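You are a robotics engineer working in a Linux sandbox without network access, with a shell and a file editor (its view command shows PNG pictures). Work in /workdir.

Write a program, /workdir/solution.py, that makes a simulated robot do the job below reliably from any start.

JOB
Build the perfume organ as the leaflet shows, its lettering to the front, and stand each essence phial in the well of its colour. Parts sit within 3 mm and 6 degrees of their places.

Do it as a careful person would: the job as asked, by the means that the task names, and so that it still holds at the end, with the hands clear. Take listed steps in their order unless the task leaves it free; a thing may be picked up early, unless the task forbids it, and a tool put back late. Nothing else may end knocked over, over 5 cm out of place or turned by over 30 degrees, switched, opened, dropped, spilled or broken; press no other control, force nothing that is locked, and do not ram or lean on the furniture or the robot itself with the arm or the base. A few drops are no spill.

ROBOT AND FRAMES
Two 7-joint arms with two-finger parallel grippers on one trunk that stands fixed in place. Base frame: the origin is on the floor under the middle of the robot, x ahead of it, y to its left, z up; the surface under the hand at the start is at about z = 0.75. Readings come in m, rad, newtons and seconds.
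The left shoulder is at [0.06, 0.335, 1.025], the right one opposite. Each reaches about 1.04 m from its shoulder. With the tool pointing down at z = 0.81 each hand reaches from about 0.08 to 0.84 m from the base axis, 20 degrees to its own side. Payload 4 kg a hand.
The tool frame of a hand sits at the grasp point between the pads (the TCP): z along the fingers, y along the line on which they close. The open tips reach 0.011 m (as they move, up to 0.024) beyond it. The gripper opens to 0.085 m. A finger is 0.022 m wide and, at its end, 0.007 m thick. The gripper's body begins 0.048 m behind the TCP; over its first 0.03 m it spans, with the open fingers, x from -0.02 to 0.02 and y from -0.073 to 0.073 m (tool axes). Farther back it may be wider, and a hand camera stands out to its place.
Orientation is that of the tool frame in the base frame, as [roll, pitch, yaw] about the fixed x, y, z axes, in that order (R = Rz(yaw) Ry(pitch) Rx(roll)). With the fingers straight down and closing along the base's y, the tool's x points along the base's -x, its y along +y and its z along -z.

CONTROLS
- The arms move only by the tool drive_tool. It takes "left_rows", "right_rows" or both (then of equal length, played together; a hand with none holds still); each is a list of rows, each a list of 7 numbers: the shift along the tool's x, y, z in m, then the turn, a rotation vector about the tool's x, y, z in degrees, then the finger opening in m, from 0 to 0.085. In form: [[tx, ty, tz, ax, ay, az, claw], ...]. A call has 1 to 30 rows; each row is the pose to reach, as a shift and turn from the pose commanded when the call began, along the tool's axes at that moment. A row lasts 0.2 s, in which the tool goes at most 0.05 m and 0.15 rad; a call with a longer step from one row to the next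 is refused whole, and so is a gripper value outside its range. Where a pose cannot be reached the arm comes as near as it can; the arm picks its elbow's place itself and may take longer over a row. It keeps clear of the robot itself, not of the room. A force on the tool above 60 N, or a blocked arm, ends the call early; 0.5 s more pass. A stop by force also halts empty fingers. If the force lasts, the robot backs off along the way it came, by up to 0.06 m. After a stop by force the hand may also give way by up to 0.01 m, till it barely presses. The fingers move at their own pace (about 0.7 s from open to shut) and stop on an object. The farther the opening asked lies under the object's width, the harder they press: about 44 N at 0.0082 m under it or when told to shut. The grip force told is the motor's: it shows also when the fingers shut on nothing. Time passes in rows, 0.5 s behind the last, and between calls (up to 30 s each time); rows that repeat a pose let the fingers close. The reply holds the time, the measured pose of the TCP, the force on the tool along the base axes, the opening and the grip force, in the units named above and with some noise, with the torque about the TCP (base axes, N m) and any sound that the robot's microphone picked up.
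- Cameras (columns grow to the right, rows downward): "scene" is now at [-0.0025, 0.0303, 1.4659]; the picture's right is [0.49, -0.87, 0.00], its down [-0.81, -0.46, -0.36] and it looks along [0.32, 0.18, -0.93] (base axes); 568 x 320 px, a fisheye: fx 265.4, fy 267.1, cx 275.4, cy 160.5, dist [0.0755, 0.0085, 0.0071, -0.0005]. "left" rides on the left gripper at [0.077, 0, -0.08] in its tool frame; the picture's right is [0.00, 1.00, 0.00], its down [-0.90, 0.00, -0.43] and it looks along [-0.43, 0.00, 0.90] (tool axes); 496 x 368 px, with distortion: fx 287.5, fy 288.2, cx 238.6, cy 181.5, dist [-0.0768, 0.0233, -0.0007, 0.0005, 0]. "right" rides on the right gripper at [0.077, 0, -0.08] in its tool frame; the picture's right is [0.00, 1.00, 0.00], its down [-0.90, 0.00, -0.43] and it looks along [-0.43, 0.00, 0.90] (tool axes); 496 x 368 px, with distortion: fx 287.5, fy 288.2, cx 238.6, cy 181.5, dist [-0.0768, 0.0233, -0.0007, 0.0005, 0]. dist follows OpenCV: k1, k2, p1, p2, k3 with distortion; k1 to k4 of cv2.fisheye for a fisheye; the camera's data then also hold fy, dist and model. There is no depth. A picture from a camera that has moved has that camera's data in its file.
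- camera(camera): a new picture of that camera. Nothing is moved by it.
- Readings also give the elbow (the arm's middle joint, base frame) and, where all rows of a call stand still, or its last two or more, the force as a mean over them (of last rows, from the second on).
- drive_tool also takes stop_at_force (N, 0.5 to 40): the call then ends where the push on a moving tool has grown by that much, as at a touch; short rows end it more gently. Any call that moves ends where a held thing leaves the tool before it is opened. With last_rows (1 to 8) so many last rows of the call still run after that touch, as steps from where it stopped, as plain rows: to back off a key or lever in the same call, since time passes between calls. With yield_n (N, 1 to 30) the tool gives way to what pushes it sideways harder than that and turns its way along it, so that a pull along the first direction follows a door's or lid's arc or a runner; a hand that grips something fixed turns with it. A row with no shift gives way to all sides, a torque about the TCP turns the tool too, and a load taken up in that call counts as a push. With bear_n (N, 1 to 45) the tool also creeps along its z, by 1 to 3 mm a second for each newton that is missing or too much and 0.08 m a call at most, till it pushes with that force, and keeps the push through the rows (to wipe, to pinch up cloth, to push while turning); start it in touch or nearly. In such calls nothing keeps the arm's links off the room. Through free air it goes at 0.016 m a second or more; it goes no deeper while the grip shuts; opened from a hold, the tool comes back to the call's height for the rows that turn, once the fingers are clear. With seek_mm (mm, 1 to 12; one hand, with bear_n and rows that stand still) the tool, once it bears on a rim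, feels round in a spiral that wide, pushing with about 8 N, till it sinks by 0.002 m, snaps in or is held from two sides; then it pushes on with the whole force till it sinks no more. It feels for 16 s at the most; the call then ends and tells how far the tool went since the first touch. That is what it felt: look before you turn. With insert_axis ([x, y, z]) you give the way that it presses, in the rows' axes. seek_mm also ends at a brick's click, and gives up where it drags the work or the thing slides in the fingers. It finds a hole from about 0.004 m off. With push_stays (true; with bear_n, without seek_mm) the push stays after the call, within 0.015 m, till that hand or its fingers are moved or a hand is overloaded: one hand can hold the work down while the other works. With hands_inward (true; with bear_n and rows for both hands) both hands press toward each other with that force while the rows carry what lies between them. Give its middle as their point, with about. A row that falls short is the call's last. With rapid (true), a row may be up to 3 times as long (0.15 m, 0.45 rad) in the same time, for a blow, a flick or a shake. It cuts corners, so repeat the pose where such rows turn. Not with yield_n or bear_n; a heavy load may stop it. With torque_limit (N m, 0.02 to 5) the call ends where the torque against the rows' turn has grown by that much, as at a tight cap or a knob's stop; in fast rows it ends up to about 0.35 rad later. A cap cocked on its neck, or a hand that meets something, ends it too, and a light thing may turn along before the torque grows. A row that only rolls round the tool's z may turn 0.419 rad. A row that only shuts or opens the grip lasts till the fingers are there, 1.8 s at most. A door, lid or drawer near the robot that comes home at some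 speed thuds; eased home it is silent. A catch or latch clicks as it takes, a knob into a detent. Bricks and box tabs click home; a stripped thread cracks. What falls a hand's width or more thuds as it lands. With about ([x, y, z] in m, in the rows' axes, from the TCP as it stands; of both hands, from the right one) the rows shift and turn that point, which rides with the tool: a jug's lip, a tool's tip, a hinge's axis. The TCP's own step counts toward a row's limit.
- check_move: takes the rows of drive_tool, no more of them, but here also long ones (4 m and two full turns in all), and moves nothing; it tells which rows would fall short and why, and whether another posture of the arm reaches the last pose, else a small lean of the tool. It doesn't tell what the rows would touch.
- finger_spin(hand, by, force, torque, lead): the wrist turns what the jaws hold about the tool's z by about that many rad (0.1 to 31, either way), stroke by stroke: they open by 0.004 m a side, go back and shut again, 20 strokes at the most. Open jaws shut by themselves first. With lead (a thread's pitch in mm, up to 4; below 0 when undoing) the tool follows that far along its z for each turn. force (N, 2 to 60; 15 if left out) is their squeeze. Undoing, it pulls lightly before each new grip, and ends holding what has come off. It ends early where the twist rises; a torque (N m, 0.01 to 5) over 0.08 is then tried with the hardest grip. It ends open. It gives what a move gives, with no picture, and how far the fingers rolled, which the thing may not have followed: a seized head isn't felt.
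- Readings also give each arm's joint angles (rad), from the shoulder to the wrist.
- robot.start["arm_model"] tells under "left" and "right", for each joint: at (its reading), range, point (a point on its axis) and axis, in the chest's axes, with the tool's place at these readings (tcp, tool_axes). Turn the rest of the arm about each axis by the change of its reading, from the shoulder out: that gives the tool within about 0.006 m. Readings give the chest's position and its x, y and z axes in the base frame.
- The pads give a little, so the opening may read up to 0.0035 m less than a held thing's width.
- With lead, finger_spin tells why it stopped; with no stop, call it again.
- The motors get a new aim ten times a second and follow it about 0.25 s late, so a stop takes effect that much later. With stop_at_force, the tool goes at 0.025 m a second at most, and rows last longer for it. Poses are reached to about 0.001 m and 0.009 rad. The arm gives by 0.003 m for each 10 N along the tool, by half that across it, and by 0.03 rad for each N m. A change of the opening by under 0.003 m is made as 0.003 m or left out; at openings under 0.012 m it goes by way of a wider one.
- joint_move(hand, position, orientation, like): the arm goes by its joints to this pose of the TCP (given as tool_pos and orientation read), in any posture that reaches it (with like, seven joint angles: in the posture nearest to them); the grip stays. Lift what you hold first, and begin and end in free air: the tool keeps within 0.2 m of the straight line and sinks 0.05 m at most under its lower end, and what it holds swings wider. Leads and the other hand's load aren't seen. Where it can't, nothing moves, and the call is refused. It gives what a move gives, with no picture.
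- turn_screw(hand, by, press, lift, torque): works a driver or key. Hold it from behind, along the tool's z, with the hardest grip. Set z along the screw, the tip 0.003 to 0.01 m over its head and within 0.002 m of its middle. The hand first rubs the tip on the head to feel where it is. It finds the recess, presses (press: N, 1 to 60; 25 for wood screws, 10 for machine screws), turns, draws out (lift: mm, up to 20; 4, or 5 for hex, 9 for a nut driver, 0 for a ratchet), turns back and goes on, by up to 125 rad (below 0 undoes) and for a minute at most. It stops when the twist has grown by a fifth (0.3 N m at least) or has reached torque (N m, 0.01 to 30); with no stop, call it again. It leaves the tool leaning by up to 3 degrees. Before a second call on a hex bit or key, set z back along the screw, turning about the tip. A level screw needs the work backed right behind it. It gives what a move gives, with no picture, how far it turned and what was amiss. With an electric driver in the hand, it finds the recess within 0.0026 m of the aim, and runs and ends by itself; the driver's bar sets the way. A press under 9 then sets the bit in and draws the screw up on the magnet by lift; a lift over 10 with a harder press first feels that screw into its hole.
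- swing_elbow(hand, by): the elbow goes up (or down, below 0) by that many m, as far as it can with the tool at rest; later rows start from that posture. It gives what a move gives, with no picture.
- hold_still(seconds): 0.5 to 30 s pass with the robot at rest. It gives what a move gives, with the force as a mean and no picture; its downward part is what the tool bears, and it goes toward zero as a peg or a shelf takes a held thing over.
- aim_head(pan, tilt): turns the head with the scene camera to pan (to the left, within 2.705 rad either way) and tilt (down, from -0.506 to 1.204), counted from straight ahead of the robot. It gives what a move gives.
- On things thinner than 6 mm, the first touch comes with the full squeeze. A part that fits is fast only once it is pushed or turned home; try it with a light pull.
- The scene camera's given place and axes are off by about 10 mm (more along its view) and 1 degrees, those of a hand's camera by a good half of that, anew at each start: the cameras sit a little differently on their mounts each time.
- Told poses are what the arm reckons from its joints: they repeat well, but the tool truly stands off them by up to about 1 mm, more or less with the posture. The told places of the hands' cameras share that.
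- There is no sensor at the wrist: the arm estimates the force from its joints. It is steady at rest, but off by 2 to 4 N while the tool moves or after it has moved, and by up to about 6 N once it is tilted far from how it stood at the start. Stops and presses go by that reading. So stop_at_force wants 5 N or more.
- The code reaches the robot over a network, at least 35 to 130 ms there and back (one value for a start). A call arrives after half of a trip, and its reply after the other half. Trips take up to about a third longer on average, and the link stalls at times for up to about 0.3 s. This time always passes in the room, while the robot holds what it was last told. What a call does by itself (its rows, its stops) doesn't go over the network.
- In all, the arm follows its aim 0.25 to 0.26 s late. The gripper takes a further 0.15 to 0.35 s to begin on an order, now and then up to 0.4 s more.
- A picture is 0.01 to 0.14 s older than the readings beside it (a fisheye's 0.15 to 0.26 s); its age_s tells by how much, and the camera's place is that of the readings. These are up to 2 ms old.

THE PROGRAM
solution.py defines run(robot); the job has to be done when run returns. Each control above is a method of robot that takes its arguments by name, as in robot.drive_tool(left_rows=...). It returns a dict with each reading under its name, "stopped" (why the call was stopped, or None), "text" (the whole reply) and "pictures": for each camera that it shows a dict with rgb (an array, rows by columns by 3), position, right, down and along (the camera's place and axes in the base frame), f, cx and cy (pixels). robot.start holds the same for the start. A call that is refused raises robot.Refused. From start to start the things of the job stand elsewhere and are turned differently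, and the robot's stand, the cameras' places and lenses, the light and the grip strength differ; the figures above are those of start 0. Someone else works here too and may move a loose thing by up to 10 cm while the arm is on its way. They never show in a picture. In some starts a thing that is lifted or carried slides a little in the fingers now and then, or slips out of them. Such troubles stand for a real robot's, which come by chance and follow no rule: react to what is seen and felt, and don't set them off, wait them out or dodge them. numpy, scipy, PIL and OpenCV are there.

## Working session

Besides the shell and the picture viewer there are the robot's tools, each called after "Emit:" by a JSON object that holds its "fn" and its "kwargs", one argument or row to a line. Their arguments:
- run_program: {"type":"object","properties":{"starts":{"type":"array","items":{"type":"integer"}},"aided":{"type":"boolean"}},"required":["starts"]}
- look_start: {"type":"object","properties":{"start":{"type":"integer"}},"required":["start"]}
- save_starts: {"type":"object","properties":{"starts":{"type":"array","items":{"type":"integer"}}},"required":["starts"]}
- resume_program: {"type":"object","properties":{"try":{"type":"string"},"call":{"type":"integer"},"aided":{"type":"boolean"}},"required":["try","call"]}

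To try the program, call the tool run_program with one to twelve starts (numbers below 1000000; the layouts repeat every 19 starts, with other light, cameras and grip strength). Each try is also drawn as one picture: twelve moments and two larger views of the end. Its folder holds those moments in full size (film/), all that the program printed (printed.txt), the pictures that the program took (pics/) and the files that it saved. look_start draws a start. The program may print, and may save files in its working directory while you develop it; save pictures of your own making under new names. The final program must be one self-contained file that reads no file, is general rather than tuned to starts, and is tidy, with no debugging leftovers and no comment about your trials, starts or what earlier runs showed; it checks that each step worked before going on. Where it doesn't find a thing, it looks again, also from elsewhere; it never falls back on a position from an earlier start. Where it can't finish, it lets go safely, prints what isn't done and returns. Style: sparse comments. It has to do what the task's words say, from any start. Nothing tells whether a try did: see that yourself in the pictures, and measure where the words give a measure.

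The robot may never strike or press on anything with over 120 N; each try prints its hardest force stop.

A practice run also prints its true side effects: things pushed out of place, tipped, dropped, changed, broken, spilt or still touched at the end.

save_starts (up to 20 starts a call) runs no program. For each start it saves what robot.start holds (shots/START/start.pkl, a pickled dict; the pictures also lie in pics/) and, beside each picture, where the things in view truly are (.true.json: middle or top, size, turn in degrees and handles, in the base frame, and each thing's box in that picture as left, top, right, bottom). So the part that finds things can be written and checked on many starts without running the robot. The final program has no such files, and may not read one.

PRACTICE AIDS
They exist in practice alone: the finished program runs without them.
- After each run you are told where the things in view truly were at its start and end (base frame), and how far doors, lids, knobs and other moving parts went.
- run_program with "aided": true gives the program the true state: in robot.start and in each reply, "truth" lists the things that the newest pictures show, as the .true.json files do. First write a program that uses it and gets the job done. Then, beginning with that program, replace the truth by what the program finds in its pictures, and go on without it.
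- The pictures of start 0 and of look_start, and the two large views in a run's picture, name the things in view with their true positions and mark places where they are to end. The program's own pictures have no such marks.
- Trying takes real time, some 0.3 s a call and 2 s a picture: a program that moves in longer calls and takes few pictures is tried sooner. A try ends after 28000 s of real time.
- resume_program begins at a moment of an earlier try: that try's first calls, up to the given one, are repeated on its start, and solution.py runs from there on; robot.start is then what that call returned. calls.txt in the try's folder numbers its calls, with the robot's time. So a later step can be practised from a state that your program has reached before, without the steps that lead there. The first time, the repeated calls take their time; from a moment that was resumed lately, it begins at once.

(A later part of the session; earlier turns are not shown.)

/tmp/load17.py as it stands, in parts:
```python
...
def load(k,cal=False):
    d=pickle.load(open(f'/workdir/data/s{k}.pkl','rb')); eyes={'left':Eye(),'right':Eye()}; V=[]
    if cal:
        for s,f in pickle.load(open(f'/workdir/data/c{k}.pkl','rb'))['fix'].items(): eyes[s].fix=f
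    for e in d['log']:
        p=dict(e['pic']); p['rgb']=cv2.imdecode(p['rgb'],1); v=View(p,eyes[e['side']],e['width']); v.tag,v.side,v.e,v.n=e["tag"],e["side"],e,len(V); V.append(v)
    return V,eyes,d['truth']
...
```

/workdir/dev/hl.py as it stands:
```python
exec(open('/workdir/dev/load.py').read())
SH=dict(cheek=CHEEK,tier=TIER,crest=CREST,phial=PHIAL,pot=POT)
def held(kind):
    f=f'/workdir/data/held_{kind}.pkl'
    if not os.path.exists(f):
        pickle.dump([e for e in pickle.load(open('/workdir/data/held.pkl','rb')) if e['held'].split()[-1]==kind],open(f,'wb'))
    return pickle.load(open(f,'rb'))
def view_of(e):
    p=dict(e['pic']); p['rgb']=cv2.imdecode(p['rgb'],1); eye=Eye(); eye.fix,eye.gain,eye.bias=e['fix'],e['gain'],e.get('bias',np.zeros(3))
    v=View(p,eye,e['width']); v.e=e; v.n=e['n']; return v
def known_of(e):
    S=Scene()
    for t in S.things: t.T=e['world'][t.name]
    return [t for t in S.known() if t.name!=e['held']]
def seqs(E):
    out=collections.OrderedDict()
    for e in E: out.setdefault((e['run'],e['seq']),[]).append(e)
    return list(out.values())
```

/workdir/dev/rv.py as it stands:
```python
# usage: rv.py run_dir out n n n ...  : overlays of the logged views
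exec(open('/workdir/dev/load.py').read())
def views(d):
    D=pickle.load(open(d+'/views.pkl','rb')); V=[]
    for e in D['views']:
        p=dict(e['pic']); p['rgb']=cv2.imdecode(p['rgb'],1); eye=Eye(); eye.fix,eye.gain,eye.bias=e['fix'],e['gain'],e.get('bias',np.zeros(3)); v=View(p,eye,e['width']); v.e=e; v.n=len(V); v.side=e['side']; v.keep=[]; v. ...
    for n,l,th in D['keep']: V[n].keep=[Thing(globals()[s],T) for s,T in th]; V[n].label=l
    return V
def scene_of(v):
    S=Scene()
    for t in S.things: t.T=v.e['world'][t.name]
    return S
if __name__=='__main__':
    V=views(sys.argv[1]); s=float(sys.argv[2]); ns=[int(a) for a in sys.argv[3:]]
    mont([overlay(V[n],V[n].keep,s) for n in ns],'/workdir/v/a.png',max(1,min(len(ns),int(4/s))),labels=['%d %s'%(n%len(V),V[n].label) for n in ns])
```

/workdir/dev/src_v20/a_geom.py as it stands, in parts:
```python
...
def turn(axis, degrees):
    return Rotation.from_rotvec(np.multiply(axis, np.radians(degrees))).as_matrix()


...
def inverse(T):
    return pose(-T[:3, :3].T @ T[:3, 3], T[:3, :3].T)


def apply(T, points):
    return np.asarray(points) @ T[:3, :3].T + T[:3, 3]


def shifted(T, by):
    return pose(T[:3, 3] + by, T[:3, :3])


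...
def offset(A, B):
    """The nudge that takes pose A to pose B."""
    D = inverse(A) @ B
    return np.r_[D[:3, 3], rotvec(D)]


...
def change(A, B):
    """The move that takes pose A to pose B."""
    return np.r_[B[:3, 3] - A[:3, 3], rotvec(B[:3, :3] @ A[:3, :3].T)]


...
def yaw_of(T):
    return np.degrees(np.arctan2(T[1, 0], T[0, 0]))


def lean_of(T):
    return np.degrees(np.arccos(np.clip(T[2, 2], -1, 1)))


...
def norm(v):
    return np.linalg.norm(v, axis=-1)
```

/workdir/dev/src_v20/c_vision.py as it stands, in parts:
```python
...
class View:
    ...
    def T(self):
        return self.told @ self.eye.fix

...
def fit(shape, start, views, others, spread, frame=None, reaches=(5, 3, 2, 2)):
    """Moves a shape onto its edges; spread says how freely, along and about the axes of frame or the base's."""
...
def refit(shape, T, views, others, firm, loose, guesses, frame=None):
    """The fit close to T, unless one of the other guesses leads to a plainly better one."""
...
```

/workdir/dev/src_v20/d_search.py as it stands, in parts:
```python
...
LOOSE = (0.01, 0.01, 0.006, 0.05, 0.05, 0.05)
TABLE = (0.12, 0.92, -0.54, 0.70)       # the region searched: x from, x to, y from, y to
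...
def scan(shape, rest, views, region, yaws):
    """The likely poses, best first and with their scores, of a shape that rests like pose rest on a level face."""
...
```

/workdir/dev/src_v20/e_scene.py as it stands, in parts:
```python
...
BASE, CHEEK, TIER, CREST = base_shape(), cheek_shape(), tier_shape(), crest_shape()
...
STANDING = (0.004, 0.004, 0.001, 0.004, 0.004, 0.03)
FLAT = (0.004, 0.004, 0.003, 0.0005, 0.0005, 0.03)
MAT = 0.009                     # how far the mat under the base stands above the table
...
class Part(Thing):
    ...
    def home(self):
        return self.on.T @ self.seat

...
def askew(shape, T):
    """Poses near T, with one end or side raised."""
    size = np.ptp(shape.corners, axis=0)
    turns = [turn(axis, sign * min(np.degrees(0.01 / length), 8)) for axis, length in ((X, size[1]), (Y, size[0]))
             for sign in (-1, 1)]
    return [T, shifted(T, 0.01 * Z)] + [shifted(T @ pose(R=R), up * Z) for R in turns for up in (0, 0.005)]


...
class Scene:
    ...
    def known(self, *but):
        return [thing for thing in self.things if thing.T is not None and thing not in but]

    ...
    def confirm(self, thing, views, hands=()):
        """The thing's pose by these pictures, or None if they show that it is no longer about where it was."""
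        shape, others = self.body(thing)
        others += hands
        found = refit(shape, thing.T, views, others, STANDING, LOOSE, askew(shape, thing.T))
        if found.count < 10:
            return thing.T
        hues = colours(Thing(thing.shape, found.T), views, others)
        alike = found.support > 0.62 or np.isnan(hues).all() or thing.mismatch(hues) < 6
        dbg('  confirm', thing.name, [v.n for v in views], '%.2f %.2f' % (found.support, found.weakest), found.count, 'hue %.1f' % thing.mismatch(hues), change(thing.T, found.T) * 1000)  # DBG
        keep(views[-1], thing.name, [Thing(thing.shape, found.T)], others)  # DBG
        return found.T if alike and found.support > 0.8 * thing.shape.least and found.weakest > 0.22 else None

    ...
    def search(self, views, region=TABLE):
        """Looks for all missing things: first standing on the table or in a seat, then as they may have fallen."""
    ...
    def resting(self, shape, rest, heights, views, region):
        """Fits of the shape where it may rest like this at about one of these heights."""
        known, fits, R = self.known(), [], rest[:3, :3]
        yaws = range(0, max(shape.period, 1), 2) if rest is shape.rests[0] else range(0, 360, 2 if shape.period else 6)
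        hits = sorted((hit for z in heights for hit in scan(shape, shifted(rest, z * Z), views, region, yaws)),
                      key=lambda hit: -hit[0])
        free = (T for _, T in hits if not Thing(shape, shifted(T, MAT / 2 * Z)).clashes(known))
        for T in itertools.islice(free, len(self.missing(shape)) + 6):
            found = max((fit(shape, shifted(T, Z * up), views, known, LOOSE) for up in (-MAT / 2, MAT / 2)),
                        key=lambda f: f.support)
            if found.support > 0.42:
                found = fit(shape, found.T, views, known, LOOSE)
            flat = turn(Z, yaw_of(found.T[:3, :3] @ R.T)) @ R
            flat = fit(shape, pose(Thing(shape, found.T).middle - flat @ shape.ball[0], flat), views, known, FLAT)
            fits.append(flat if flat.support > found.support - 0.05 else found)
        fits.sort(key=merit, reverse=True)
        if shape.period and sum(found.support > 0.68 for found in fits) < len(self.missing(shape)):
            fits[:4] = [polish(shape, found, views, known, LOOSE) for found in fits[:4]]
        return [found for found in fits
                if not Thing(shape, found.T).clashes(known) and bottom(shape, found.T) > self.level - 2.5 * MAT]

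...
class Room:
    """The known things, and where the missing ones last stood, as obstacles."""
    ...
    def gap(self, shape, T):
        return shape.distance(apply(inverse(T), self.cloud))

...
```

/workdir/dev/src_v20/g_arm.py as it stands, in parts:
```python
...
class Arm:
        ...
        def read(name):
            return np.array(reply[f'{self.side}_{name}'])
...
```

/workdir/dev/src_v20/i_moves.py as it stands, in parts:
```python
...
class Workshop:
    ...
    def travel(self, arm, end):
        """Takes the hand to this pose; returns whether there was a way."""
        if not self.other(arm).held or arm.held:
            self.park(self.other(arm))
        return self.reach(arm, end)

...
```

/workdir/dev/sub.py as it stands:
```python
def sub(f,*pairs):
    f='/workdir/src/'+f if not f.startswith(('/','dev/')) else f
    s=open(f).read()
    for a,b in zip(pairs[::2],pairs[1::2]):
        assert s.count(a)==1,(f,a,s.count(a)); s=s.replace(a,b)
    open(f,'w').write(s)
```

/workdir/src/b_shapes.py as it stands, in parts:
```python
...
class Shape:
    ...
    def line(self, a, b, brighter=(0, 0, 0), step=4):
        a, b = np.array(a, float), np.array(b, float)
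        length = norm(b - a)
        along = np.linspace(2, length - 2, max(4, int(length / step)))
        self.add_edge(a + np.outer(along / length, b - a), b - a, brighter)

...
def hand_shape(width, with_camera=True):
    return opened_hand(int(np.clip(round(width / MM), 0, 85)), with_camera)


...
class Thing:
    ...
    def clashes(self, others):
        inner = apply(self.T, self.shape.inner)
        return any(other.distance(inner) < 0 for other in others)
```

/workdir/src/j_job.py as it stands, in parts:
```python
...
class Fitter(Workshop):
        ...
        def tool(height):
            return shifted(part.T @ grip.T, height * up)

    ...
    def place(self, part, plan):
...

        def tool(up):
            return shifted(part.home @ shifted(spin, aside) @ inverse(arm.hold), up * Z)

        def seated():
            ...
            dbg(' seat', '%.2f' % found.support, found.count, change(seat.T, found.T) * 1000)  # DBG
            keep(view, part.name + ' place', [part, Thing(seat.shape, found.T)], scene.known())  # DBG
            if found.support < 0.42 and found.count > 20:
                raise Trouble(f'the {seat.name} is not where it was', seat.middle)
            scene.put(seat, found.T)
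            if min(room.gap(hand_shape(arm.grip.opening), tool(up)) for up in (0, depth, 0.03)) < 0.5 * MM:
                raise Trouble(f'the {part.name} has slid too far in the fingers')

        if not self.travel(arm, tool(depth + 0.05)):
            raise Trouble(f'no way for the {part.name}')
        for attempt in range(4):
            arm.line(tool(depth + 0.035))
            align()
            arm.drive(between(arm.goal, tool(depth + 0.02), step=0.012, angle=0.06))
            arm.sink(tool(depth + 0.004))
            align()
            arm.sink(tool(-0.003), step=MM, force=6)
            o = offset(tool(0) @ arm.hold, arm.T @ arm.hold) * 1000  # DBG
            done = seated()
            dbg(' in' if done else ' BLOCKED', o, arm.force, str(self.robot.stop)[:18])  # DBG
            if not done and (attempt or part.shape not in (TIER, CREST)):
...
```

View /workdir/v/a.png

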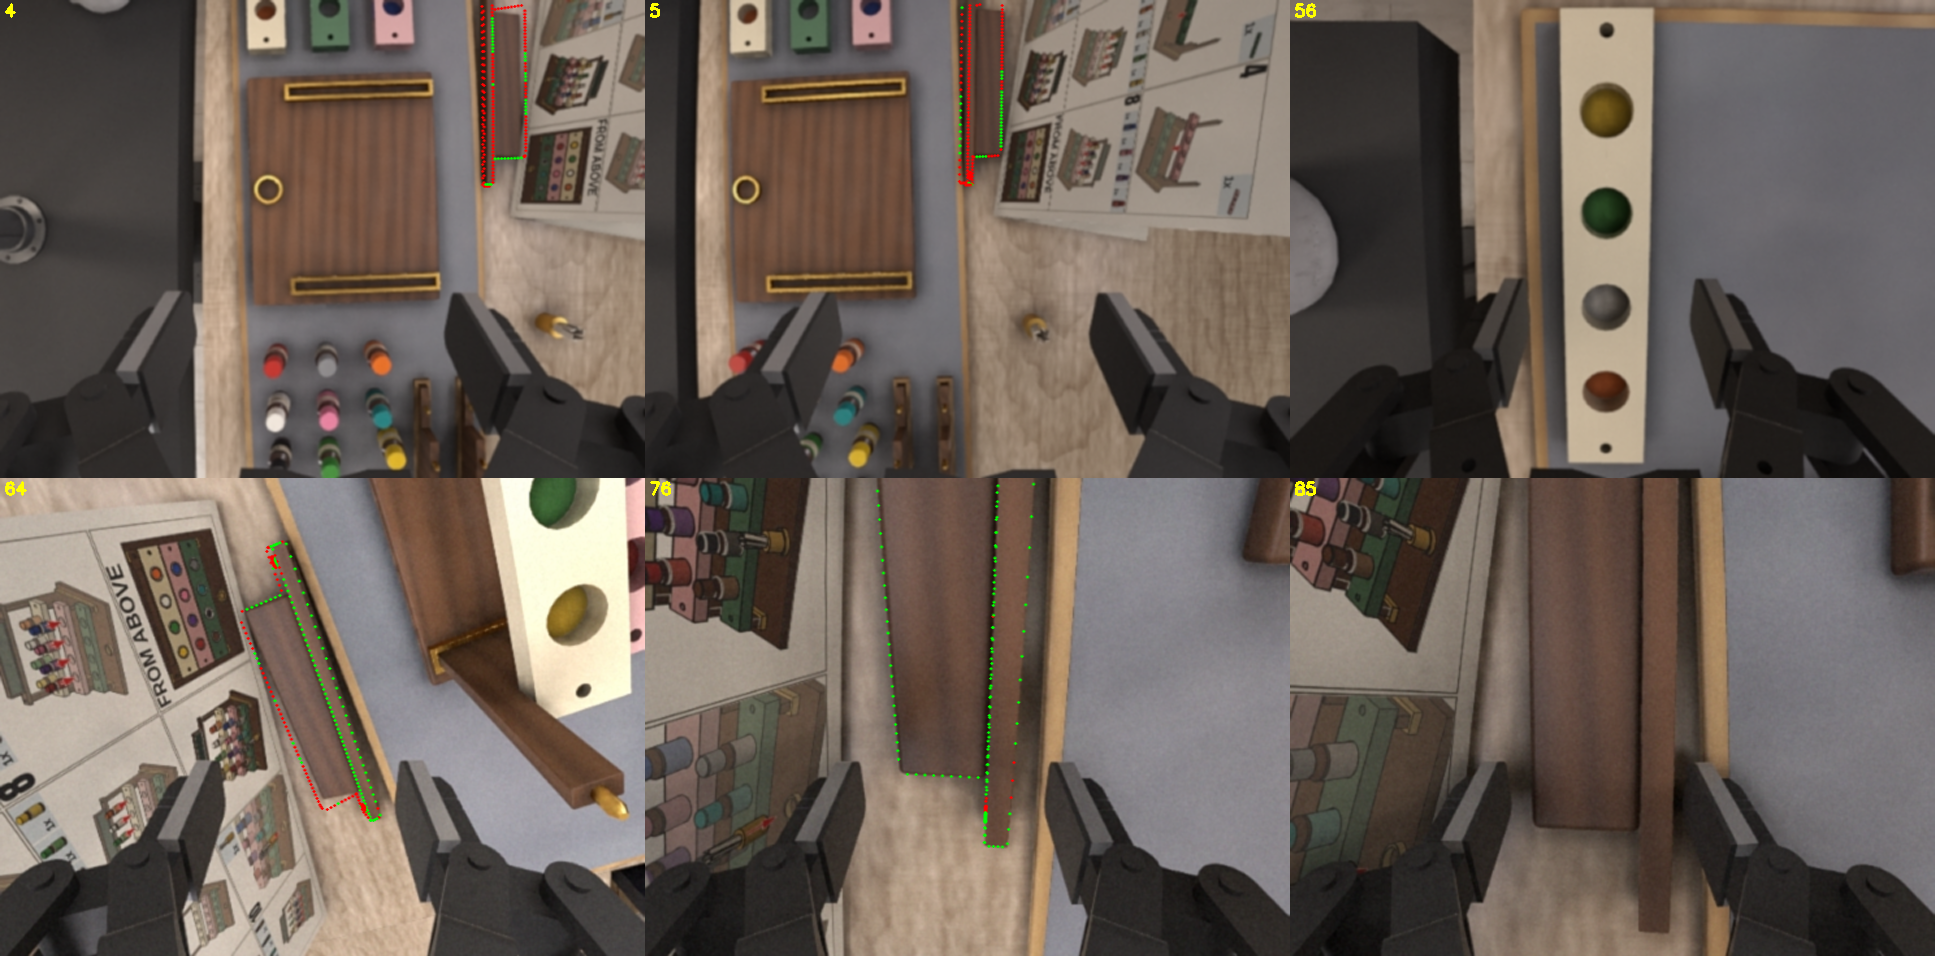

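```bash
cd /workdir && cat dev/t_search.py; cat > dev/t_s2.py <<'EOF'
# re-runs the first search on the survey pictures of whole runs
exec(open('/workdir/dev/rv.py').read().split("if __name__")[0])
import re
for d in sys.argv[1:]:
    V=views(d); log=open(d+'/log.txt').read()
    first=next(v for v in V if any(v.e['world'][k] is not None for k in ('crest','left cheek','green tier')))
    W=V[:first.n]
    for v in W:
        last=[u for u in V[:first.n+8] if u.side==v.side][-1]; v.eye.fix=last.e['fix']; v.eye.gain=last.e['gain']
    S=Scene(); S.base.T=first.e['world']['base']; S.level=S.base.T[2,3]; t=time.time(); S.search(W)
    out=[]
    for p in S.parts:
        o=first.e['world'][p.name]
        if (p.T is None)!=(o is None): out.append((p.name,'now',p.T is not None))
        elif o is not None and 'cheek' not in p.name and (norm((p.T-o)[:3,3])>0.003 or abs(lean_of(p.T)-lean_of(o))>3): out.append((p.name,(p.T-o)[:3,3]*1000,round(lean_of(o)),round(lean_of(p.T))))
    print(os.path.basename(d),len(W),'%.0f s'%(time.time()-t),out,flush=True)
EOF
python3 - <<'EOF'
exec(open('/workdir/dev/sub.py').read())
sub('e_scene.py','''        known, fits, R = self.known(), [], rest[:3, :3]
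''','''        known, fits = self.known(), []
        ways = [(way @ twin)[:3, :3] for way in shape.rests for twin in shape.twins]
''','''            flat = turn(Z, yaw_of(found.T[:3, :3] @ R.T)) @ R
''','''            R = max(ways, key=lambda R: R[2] @ found.T[2, :3])
            flat = turn(Z, yaw_of(found.T[:3, :3] @ R.T)) @ R
''')
EOF
(python3 dev/t_s2.py runs/039_start11[0-8] > v/c.txt & python3 dev/t_s2.py runs/038* runs/039_start119 runs/039_start120 > v/t.txt; wait); cat v/c.txt v/t.txt
```

```text
exec(open('dev/load.py').read())
for k in [int(a) for a in sys.argv[1:]] or STARTS:
    V,eyes,tr,c=loadn(k); views=[v for v in V if v.tag!='close']
    S=Scene(); S.base.T=c['base']['right']; t0=time.time(); S.search(views)
    o=[]
    for p in S.known():
        m=[t for t in tr.values() if t['name'].split()[0]==p.name.split()[0] and t['name'].split()[-1]==p.name.split()[-1] or 'cheek' in t['name'] and 'cheek' in p.name]
        if m:
            e=min(norm(np.array(t['centre'][:2])-p.middle[:2]) for t in m); dy=wrap(yaw_of(p.T)-m[0]['yaw']) if p.shape.period else 0
            if e>.003 or abs(dy)>2: o.append('%s e%.0f dy%.0f'%(p.name,e*1000,dy))
    print(k,'%.0fs'%(time.time()-t0),'missing',[p.name for p in S.missing()],'bad',o,flush=True)
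    pickle.dump({p.name:p.T for p in S.things},open(f'data/w{k}.pkl','wb'))
039_start110 20 46 s []
039_start111 20 47 s []
039_start112 20 48 s []
039_start113 20 47 s []
039_start114 20 50 s []
039_start115 20 46 s []
039_start116 20 65 s []
039_start117 20 46 s []
039_start118 20 132 s []
038_start102 20 46 s []
038_start103 20 48 s []
038_start104 20 48 s []
038_start105 20 74 s []
038_start106 20 46 s []
038_start107 20 44 s []
038_start108 20 63 s []
038_start109 20 46 s []
039_start119 20 48 s []
039_start120 20 46 s []
```

```bash
cd /workdir && cat > dev/t_s3.py <<'EOF'
exec(open('/workdir/dev/rv.py').read().split("if __name__")[0])
V=views('runs/039_start118'); first=V[20]; W=V[:20]
for v in W:
    last=[u for u in V[:28] if u.side==v.side][-1]; v.eye.fix=last.e['fix']; v.eye.gain=last.e['gain']
S=scene_of(first); crest=S.steps[4][0]; true=V[83].e['world']['crest']; crest.T=None; S.level=S.base.T[2,3]
print('true',true[:3,3]*1000,lean_of(true),yaw_of(true))
kn=S.known()
f=fit(CREST,true,W,kn,FLAT); print('at truth',f.support,f.weakest,f.count,change(true,f.T)*1000,Thing(CREST,f.T).clashes(kn),[o.name for o in kn if Thing(CREST,f.T).clashes([o])])
hits=scan(CREST,shifted(CREST.rests[1],(S.level-MAT/2)*Z),W,TABLE,range(0,360,2))
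for s,T in hits[:8]: print('%.2f'%s,T[:3,3]*1000,round(yaw_of(T)),Thing(CREST,shifted(T,MAT/2*Z)).clashes(kn))
for f in S.resting(CREST,CREST.rests[1],[S.level-MAT/2],W,TABLE): print('%.2f %d'%(f.support,f.count),f.T[:3,3]*1000,round(lean_of(f.T)),round(yaw_of(f.T)))
EOF
python3 dev/t_s3.py
```

```text
true [544.23 180.27 759.05] 93.89679345168892 89.2426143134472
at truth 0.83895576 0.8064674187025765 2439 [-0.05  0.02 -0.33 -0.03 -0.06 -0.98] False []
0.35 [535.   180.   763.09] 90 False
0.33 [592.5  180.   763.09] -90 False
0.30 [592.5  147.5  763.09] -90 True
0.28 [387.5  187.5  763.09] 2 True
0.27 [397.5  -85.   763.09] -178 True
0.26 [397.5  -72.5  763.09] -170 True
0.26 [397.5  -92.5  763.09] -178 True
0.26 [387.5  195.   763.09] 2 True
0.63 2744 [547.93 180.05 757.09] 70 89
0.50 3000 [538.15 152.69 757.72] 68 89
0.49 3102 [537.75 141.66 758.38] 68 89
0.37 2138 [591.41 250.82 777.  ] 101 -90
0.34 2517 [592.7  212.12 771.01] 95 -89
```

```bash
cd /workdir && cp dev/src_v20/e_scene.py src/e_scene.py && python3 - <<'EOF'
exec(open('/workdir/dev/sub.py').read())
sub('e_scene.py','''        if found.count < 10:
            return thing.T
''','''        if lean_of(inverse(thing.T) @ found.T) > 5:
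            found = refit(shape, found.T, views, others, STANDING, LOOSE, askew(shape, found.T))
        if found.count < 10:
            return thing.T
''')
EOF
python3 - <<'EOF'
exec(open('/workdir/dev/rv.py').read().split("if __name__")[0])
V=views('/workdir/runs/039_start118'); S=scene_of(V[63]); c=S.steps[4][0]; print(lean_of(c.T)); T=S.confirm(c,V[63:69]); print(lean_of(T),T[:3,3])
EOF
grep -B12 -A8 "TROUBLE 253" runs/039_start111/log.txt | cut -c1-170; python3 - <<'EOF'
import pickle
D=pickle.load(open('/workdir/runs/039_start111/views.pkl','rb'))
for c in D['calls'][247:258]: print(c[:4],c[4][:3])
EOF
sed -n '253,254p' runs/039_start111/calls.txt | cut -c1-400
```

```text
70.00146921480024
93.95547723937014 [0.54 0.18 0.76]
 seat 1.00 149 [ 0.7 -0.8  0.5  0.3  0.4  0.7]
 hand 86 1.00 1.00 117 [-0.  -0.  -0.   0.   0.7  0.5]
 seat 0.98 164 [-0.   0.2  0.4  0.3  0.2  0.7]
 hand 87 1.00 1.00 117 [-0.1 -0.  -0.   0.   2.4  0.3]
 high 0.8 [ 0.1 -0.3 -0.  -2.5 -6.2  1.5]
 in [ 0.  -0.3 -0.2 -2.5 -4.3  3.5] [-3.1 -0.2  0.9] stopped in row 18 
  confirm pink tier [88] 0.99 0.98 217 hue 0.2 [-0.2 -0.2 -0.3 -3.5 -0.   1.7]
cream tier left 2.0 call 242
  confirm cream tier [89] 1.00 1.00 208 hue 0.1 [-0.3 -0.2 -0.3 -0.7 -0.   0.3]
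  confirm cream tier [90] 1.00 1.00 146 hue 0.3 [0.  0.  0.3 0.3 0.1 0.3]
  confirm cream tier [91] 1.00 1.00 135 hue 0.6 [-0.   0.1 -0.1  0.5  0.   0.2]
 grip 44.1 [-0.2  1.2  0.7]
TROUBLE 253 ('the left arm stopped: fell short',) None
 SLID 92 0.81 0.85 122 [ 0.7  0.8 -3.4  0.3  4.6 -0.1]
  confirm cream tier [93] 1.00 1.00 208 hue 0.1 [ 1.9  0.2  0.  -0.2  0.  -0.5]
cream tier left 2.4 call 260
  confirm cream tier [94] 1.00 1.00 198 hue 0.1 [-0.1  0.   0.4  0.3 -0.  -0.3]
  confirm cream tier [95] 1.00 1.00 206 hue 0.1 [-0.1 -0.2 -0.1 -0.2  0.2 -0.1]
  confirm cream tier [96] 1.00 1.00 162 hue 0.2 [ 0.2 -0.3  0.3 -0.4  0.2  0.4]
 grip 44.1 [-2.1  0.   1.1]
 SLID 97 0.98 0.97 145 [  1.7  -0.    4.8   0.1 -20.3   0.3]
(248, 'drive_tool', 516.3, None) [[0.3034, 0.3441, 0.7855], 0.0579, [-0.4, 0.0, 2.0]]
(249, 'camera', None, None) [None, None, None]
(250, 'drive_tool', 518.2, None) [[0.3035, 0.3443, 0.786], 0.0441, [-0.2, 1.2, 0.7]]
(251, 'drive_tool', 519.5, None) [[0.3028, 0.3437, 0.8158], 0.0441, [-1.6, 0.0, 0.5]]
(252, 'drive_tool', 524.3, None) [[0.4526, 0.0497, 0.9527], 0.0456, [-4.1, 1.4, 26.0]]
(253, 'drive_tool', 528.9, None) [[0.2964, 0.3493, 0.8075], 0.0456, [-1.1, 3.1, 0.9]]
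(254, 'drive_tool', 530.8, None) [[0.3019, 0.3447, 0.8352], 0.0456, [-1.7, 2.6, 0.6]]
(255, 'drive_tool', 531.8, None) [[0.3022, 0.3447, 0.8199], 0.0456, [-1.9, 2.3, -1.8]]
(256, 'camera', None, None) [None, None, None]
(257, 'drive_tool', 536.6, "stopped in row 20 (left hand): the force on the tool changed by as much as was asked; the commanded pose now lies on the row's line, as far along as the tool got") [[0.305, 0.3445, 0.7848], 0.0456, [-3.0, 2.8, -1.1]]
(258, 'drive_tool', 537.9, None) [[0.305, 0.3445, 0.7848], 0.0576, [-2.9, 2.4, -0.6]]
253 528.9 s drive_tool
254 530.8 s drive_tool
```

```bash
cd /workdir && ls shots | head; cat > dev/t_r1.py <<'EOF'
exec(open('/workdir/dev/rv.py').read().split("if __name__")[0])
V=views('runs/039_start111'); v=V[91]; S=scene_of(v); S.level=S.base.T[2,3]
tier=S.steps[3][0]; hold=V[92].e['grip']; print('home',tier.home[:3,3],yaw_of(tier.home),'pick',tier.T[:3,3],yaw_of(tier.T)); print(hold)
print('end',(shifted(tier.home@inverse(hold),0.052*Z))[:3,3], 'q',v.e['q'])
for c in S.steps[0]: print(c.name,c.T[:3,3],apply(c.T,[0,0.072,0.172]))
D=pickle.load(open('runs/039_start111/views.pkl','rb'))
for c in D['calls'][260:275]: print(c[:3],c[4][:3])
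EOF
python3 dev/t_r1.py; ls runs/039_start111/film | head -20
```

```text
0
1
10
11
12
13
14
15
16
17
home [0.45 0.05 0.86] -89.83860366749343 pick [0.3  0.34 0.76] -89.95575647530809
[[ 0.97 -0.    0.26 -0.  ]
 [-0.   -1.    0.    0.  ]
 [ 0.26 -0.   -0.97  0.03]
 [ 0.    0.    0.    1.  ]]
end [0.45 0.05 0.94] q [-0.7   0.55 -0.43  2.44 -0.1   0.27  2.  ]
left cheek [0.41 0.16 0.77] [0.48 0.16 0.95]
right cheek [ 0.41 -0.06  0.77] [ 0.48 -0.06  0.95]
(261, 'drive_tool', 542.5) [[0.3046, 0.3377, 0.8557], 0.0576, [-2.6, 0.8, -0.1]]
(262, 'drive_tool', 543.2) [[0.3045, 0.3376, 0.8559], 0.0576, [-2.4, 1.2, 0.2]]
(263, 'camera', None) [None, None, None]
(264, 'drive_tool', 544.7) [[0.3048, 0.3383, 0.8078], 0.0576, [-2.3, 2.8, -0.1]]
(265, 'camera', None) [None, None, None]
(266, 'drive_tool', 547.1) [[0.3044, 0.3375, 0.7866], 0.0576, [-2.3, 0.1, -0.6]]
(267, 'camera', None) [None, None, None]
(268, 'drive_tool', 549.0) [[0.3048, 0.3373, 0.787], 0.0441, [-2.1, 0.0, 1.1]]
(269, 'drive_tool', 550.4) [[0.3043, 0.3368, 0.8164], 0.0441, [-1.9, 1.0, -0.6]]
(270, 'drive_tool', 554.4) [[0.4488, 0.0451, 0.9356], 0.0441, [-1.1, 0.9, 0.8]]
(271, 'drive_tool', 555.3) [[0.4491, 0.0457, 0.9207], 0.0441, [0.8, 3.1, -0.6]]
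(272, 'camera', None) [None, None, None]
(273, 'drive_tool', 556.3) [[0.4483, 0.0466, 0.9214], 0.0441, [-1.9, 1.1, -1.0]]
(274, 'drive_tool', 558.1) [[0.4487, 0.0471, 0.9052], 0.0441, [-1.4, 0.9, 2.0]]
(275, 'camera', None) [None, None, None]
00_0s.png
01_24s.png
02_82s.png
03_139s.png
04_176s.png
05_219s.png
06_361s.png
07_458s.png
08_569s.png
09_706s.png
10_968s.png
11_1101s.png
```

```bash
cd /workdir && cat > dev/t_r2.py <<'EOF'
exec(open('/workdir/dev/hl.py').read())
np.set_printoptions(precision=1)
for kind in ('tier','crest','phial','cheek'):
  R=collections.defaultdict(list)
  for s in seqs(held(kind)):
    e=s[0]; S=Scene()
    for t in S.things: t.T=e['world'][t.name]
    p=next(t for t in S.parts if t.name==e['held'])
    if p.on.T is None: continue
    T=view_of(e).tool@e['grip']; d=(inverse(p.home)@T)[:3,3]*1000
    if norm(d[:2])>20: continue
    slid=offset(T,e['found'])*1000
    R[e['held'] if kind=='tier' else kind].append(np.r_[d[:2],norm(slid[3:])>40 or norm(slid[:3])>2.5])
  for k,r in R.items(): r=np.array(r); print(k,len(r),'std',r[:,:2].std(0),'max',abs(r[:,:2]).max(0),'slid',int(r[:,2].sum()))
EOF
python3 dev/t_r2.py
```

```text
green tier 45 std [0.5 0.8] max [1.5 1.6] slid 3
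pink tier 41 std [0.6 1. ] max [1.5 2.2] slid 2
cream tier 44 std [0.9 0.8] max [4.  2.5] slid 4
crest 45 std [0.7 0.7] max [1.8 2.3] slid 3
phial 524 std [0.6 0.9] max [2.7 4.2] slid 10
cheek 102 std [0.8 1. ] max [2.8 2.8] slid 6
```

```bash
cd /workdir && cat > dev/t_r3.py <<'EOF'
exec(open('/workdir/dev/hl.py').read())
np.set_printoptions(precision=1)
for kind in ('tier','crest','phial','pot','cheek'):
  R=collections.defaultdict(list)
  for s in seqs(held(kind)):
    e=s[0]
    if e['run']<'036': continue
    S=Scene()
    for t in S.things: t.T=e['world'][t.name]
    p=next(t for t in S.parts if t.name==e['held'])
    if p.on.T is None: continue
    room=Room(S,p); tool=view_of(e).tool
    g=min(room.gap(hand_shape(e['width']),shifted(tool,up*Z)) for up in np.arange(0.01,0.2,0.02))
    h=min(room.gap(p.shape,shifted(tool@e['grip'],up*Z)) for up in np.arange(0.01,0.2,0.02))
    R[e['held']].append((g*1000,h*1000))
  for k,r in R.items(): r=np.array(r); print(k,len(r),'hand',np.percentile(r[:,0],[0,10,50]),'part',np.percentile(r[:,1],[0,10,50]))
EOF
python3 dev/t_r3.py
```

```text
green tier 28 hand [40. 40. 40.] part [12.8 13.7 14.6]
pink tier 24 hand [40. 40. 40.] part [13.5 13.9 14.7]
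cream tier 27 hand [37. 40. 40.] part [0.  1.2 2. ]
crest 27 hand [40. 40. 40.] part [32.6 33.5 34.4]
yellow phial 25 hand [12.4 13.9 15.6] part [ 9.7 10.2 11.8]
green phial 25 hand [13.  13.9 15. ] part [ 9.2 10.3 11.2]
white phial 25 hand [13.7 14.6 15.6] part [ 9.8  9.8 11.4]
orange phial 25 hand [13.8 14.3 15.4] part [10.3 10.5 11.4]
red phial 24 hand [26.  26.3 27.9] part [11.1 12.7 13.6]
purple phial 25 hand [23.2 25.8 27.8] part [11.8 12.6 13.9]
pink phial 25 hand [24.3 25.4 27.2] part [12.1 12.6 13.8]
blue phial 24 hand [20.4 26.2 27.6] part [12.7 13.1 13.8]
brown phial 25 hand [23.3 26.1 27.7] part [12.3 12.8 14.1]
black phial 24 hand [23.6 25.8 27.7] part [12.2 12.5 13.8]
teal phial 24 hand [24.8 26.2 28.2] part [12.  12.7 13.5]
grey phial 25 hand [26.6 26.8 28. ] part [12.6 13.  13.8]
strip pot 25 hand [19.3 25.5 26.5] part [16.7 17.7 18.8]
left cheek 32 hand [40. 40. 40.] part [32.8 33.3 35.2]
right cheek 33 hand [40. 40. 40.] part [32.8 33.8 34.8]
```

```bash
cd /workdir && python3 - <<'EOF'
exec(open('/workdir/dev/sub.py').read())
sub('j_job.py','''        def tool(up):
            return shifted(part.home @ shifted(spin, aside) @ inverse(arm.hold), up * Z)
''','''        def tool(up, forward=0.0):
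            return shifted(part.home @ shifted(spin, aside - forward * Y) @ inverse(arm.hold), up * Z)
''','''        if not self.travel(arm, tool(depth + 0.05)):''','''        wide = 0.008 * (part.shape is TIER)     # to come down clear of the step behind it
        if not self.travel(arm, tool(depth + 0.05, wide)):''','''            arm.line(tool(depth + 0.035))
''','''            arm.line(tool(depth + 0.035, wide))
''')
EOF
sed -n '/def place/,/def release/p' src/j_job.py; dev/mk.sh dev/dbg.py
```

```text
    def place(self, part, plan):
        arm, scene, seat = plan.arm, self.scene, part.on
        spin, depth = pose(R=(inverse(part.home) @ plan.place)[:3, :3]), DEPTH[part.shape]
        room, aside = Room(scene, part), np.zeros(3)
        aside += BIAS(part)  # DBG

        def tool(up, forward=0.0):
            return shifted(part.home @ shifted(spin, aside - forward * Y) @ inverse(arm.hold), up * Z)

        def seated():
            """A long part that catches at one end tips in the fingers while the hand sinks on."""
            if part.shape.period:
                self.gauge(arm, TIPPED, exact=False)
            dbg(' high %.1f' % (1000 * apply(part.T - part.home @ spin, part.shape.corners)[:, 2].max()), offset(part.home @ spin, part.T) * 1000) if part.shape.period else 0  # DBG
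            return apply(part.T - part.home @ spin, part.shape.corners)[:, 2].max() < depth / 2

        def align():
            view, held = self.gauge(arm)
            if held.support < 0.4 and held.count > 70 and not self.misses[part]:
                self.misses[part] += 1
                raise Trouble(f'the {part.name} sits askew in the fingers')
            shape, others = scene.body(seat)
            found = fit(shape, seat.T, [view], others, SEATED)
            dbg(' seat', '%.2f' % found.support, found.count, change(seat.T, found.T) * 1000)  # DBG
            keep(view, part.name + ' place', [part, Thing(seat.shape, found.T)], scene.known())  # DBG
            if found.support < 0.42 and found.count > 20:
                raise Trouble(f'the {seat.name} is not where it was', seat.middle)
            scene.put(seat, found.T)
            if min(room.gap(hand_shape(arm.grip.opening), tool(up)) for up in (0, depth, 0.03)) < 0.5 * MM:
                raise Trouble(f'the {part.name} has slid too far in the fingers')

        wide = 0.008 * (part.shape is TIER)     # to come down clear of the step behind it
        if not self.travel(arm, tool(depth + 0.05, wide)):
            raise Trouble(f'no way for the {part.name}')
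        for attempt in range(4):
            arm.line(tool(depth + 0.035, wide))
            align()
            arm.drive(between(arm.goal, tool(depth + 0.02), step=0.012, angle=0.06))
            arm.sink(tool(depth + 0.004))
            align()
            arm.sink(tool(-0.003), step=MM, force=6)
            o = offset(tool(0) @ arm.hold, arm.T @ arm.hold) * 1000  # DBG
            done = seated()
            dbg(' in' if done else ' BLOCKED', o, arm.force, str(self.robot.stop)[:18])  # DBG
            if not done and (attempt or part.shape not in (TIER, CREST)):
                arm.play([arm.goal] * 3, bear_n=6, seek_mm=min(2 + attempt // 2 + self.misses[part], 4), insert_axis=(-arm.T[2, :3]).tolist())
                dbg(' SEEK', offset(tool(0) @ arm.hold, arm.T @ arm.hold) * 1000, arm.force, str(self.robot.stop)[:60])  # DBG
                done = seated()
            if done:
                break
            if part.shape is CHEEK:
                aside -= 0.015 * offset(part.home, part.T)[3] * Y       # away from the end that caught
            arm.rise(0.012)
        else:
            self.misses[part] += 1
            raise Trouble(f'the {part.name} does not go in', seat.middle)
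        self.release(arm, part.home @ spin)
        if not part.placed:
            part.T = part.home @ spin
            raise Trouble(f'the {part.name} needs a look from all sides', part.middle)

    def release(self, arm, T):
```

```bash
cd /workdir && cat dev/mk.sh && wc -l src/*.py && grep -c DBG src/*.py
```

```text
#!/bin/bash
# usage: mk.sh [extra files]  -> solution.py
cd /workdir; cat src/*.py "$@" > solution.py; python3 -c "import ast;ast.parse(open('solution.py').read())"
   92 src/a_geom.py
  337 src/b_shapes.py
  218 src/c_vision.py
  140 src/d_search.py
  227 src/e_scene.py
  147 src/f_joints.py
  137 src/g_arm.py
  136 src/h_grips.py
  114 src/i_moves.py
  195 src/j_job.py
  151 src/k_job.py
 1894 total
src/a_geom.py:0
src/b_shapes.py:0
src/c_vision.py:1
src/d_search.py:0
src/e_scene.py:3
src/f_joints.py:1
src/g_arm.py:1
src/h_grips.py:0
src/i_moves.py:3
src/j_job.py:12
src/k_job.py:5
```

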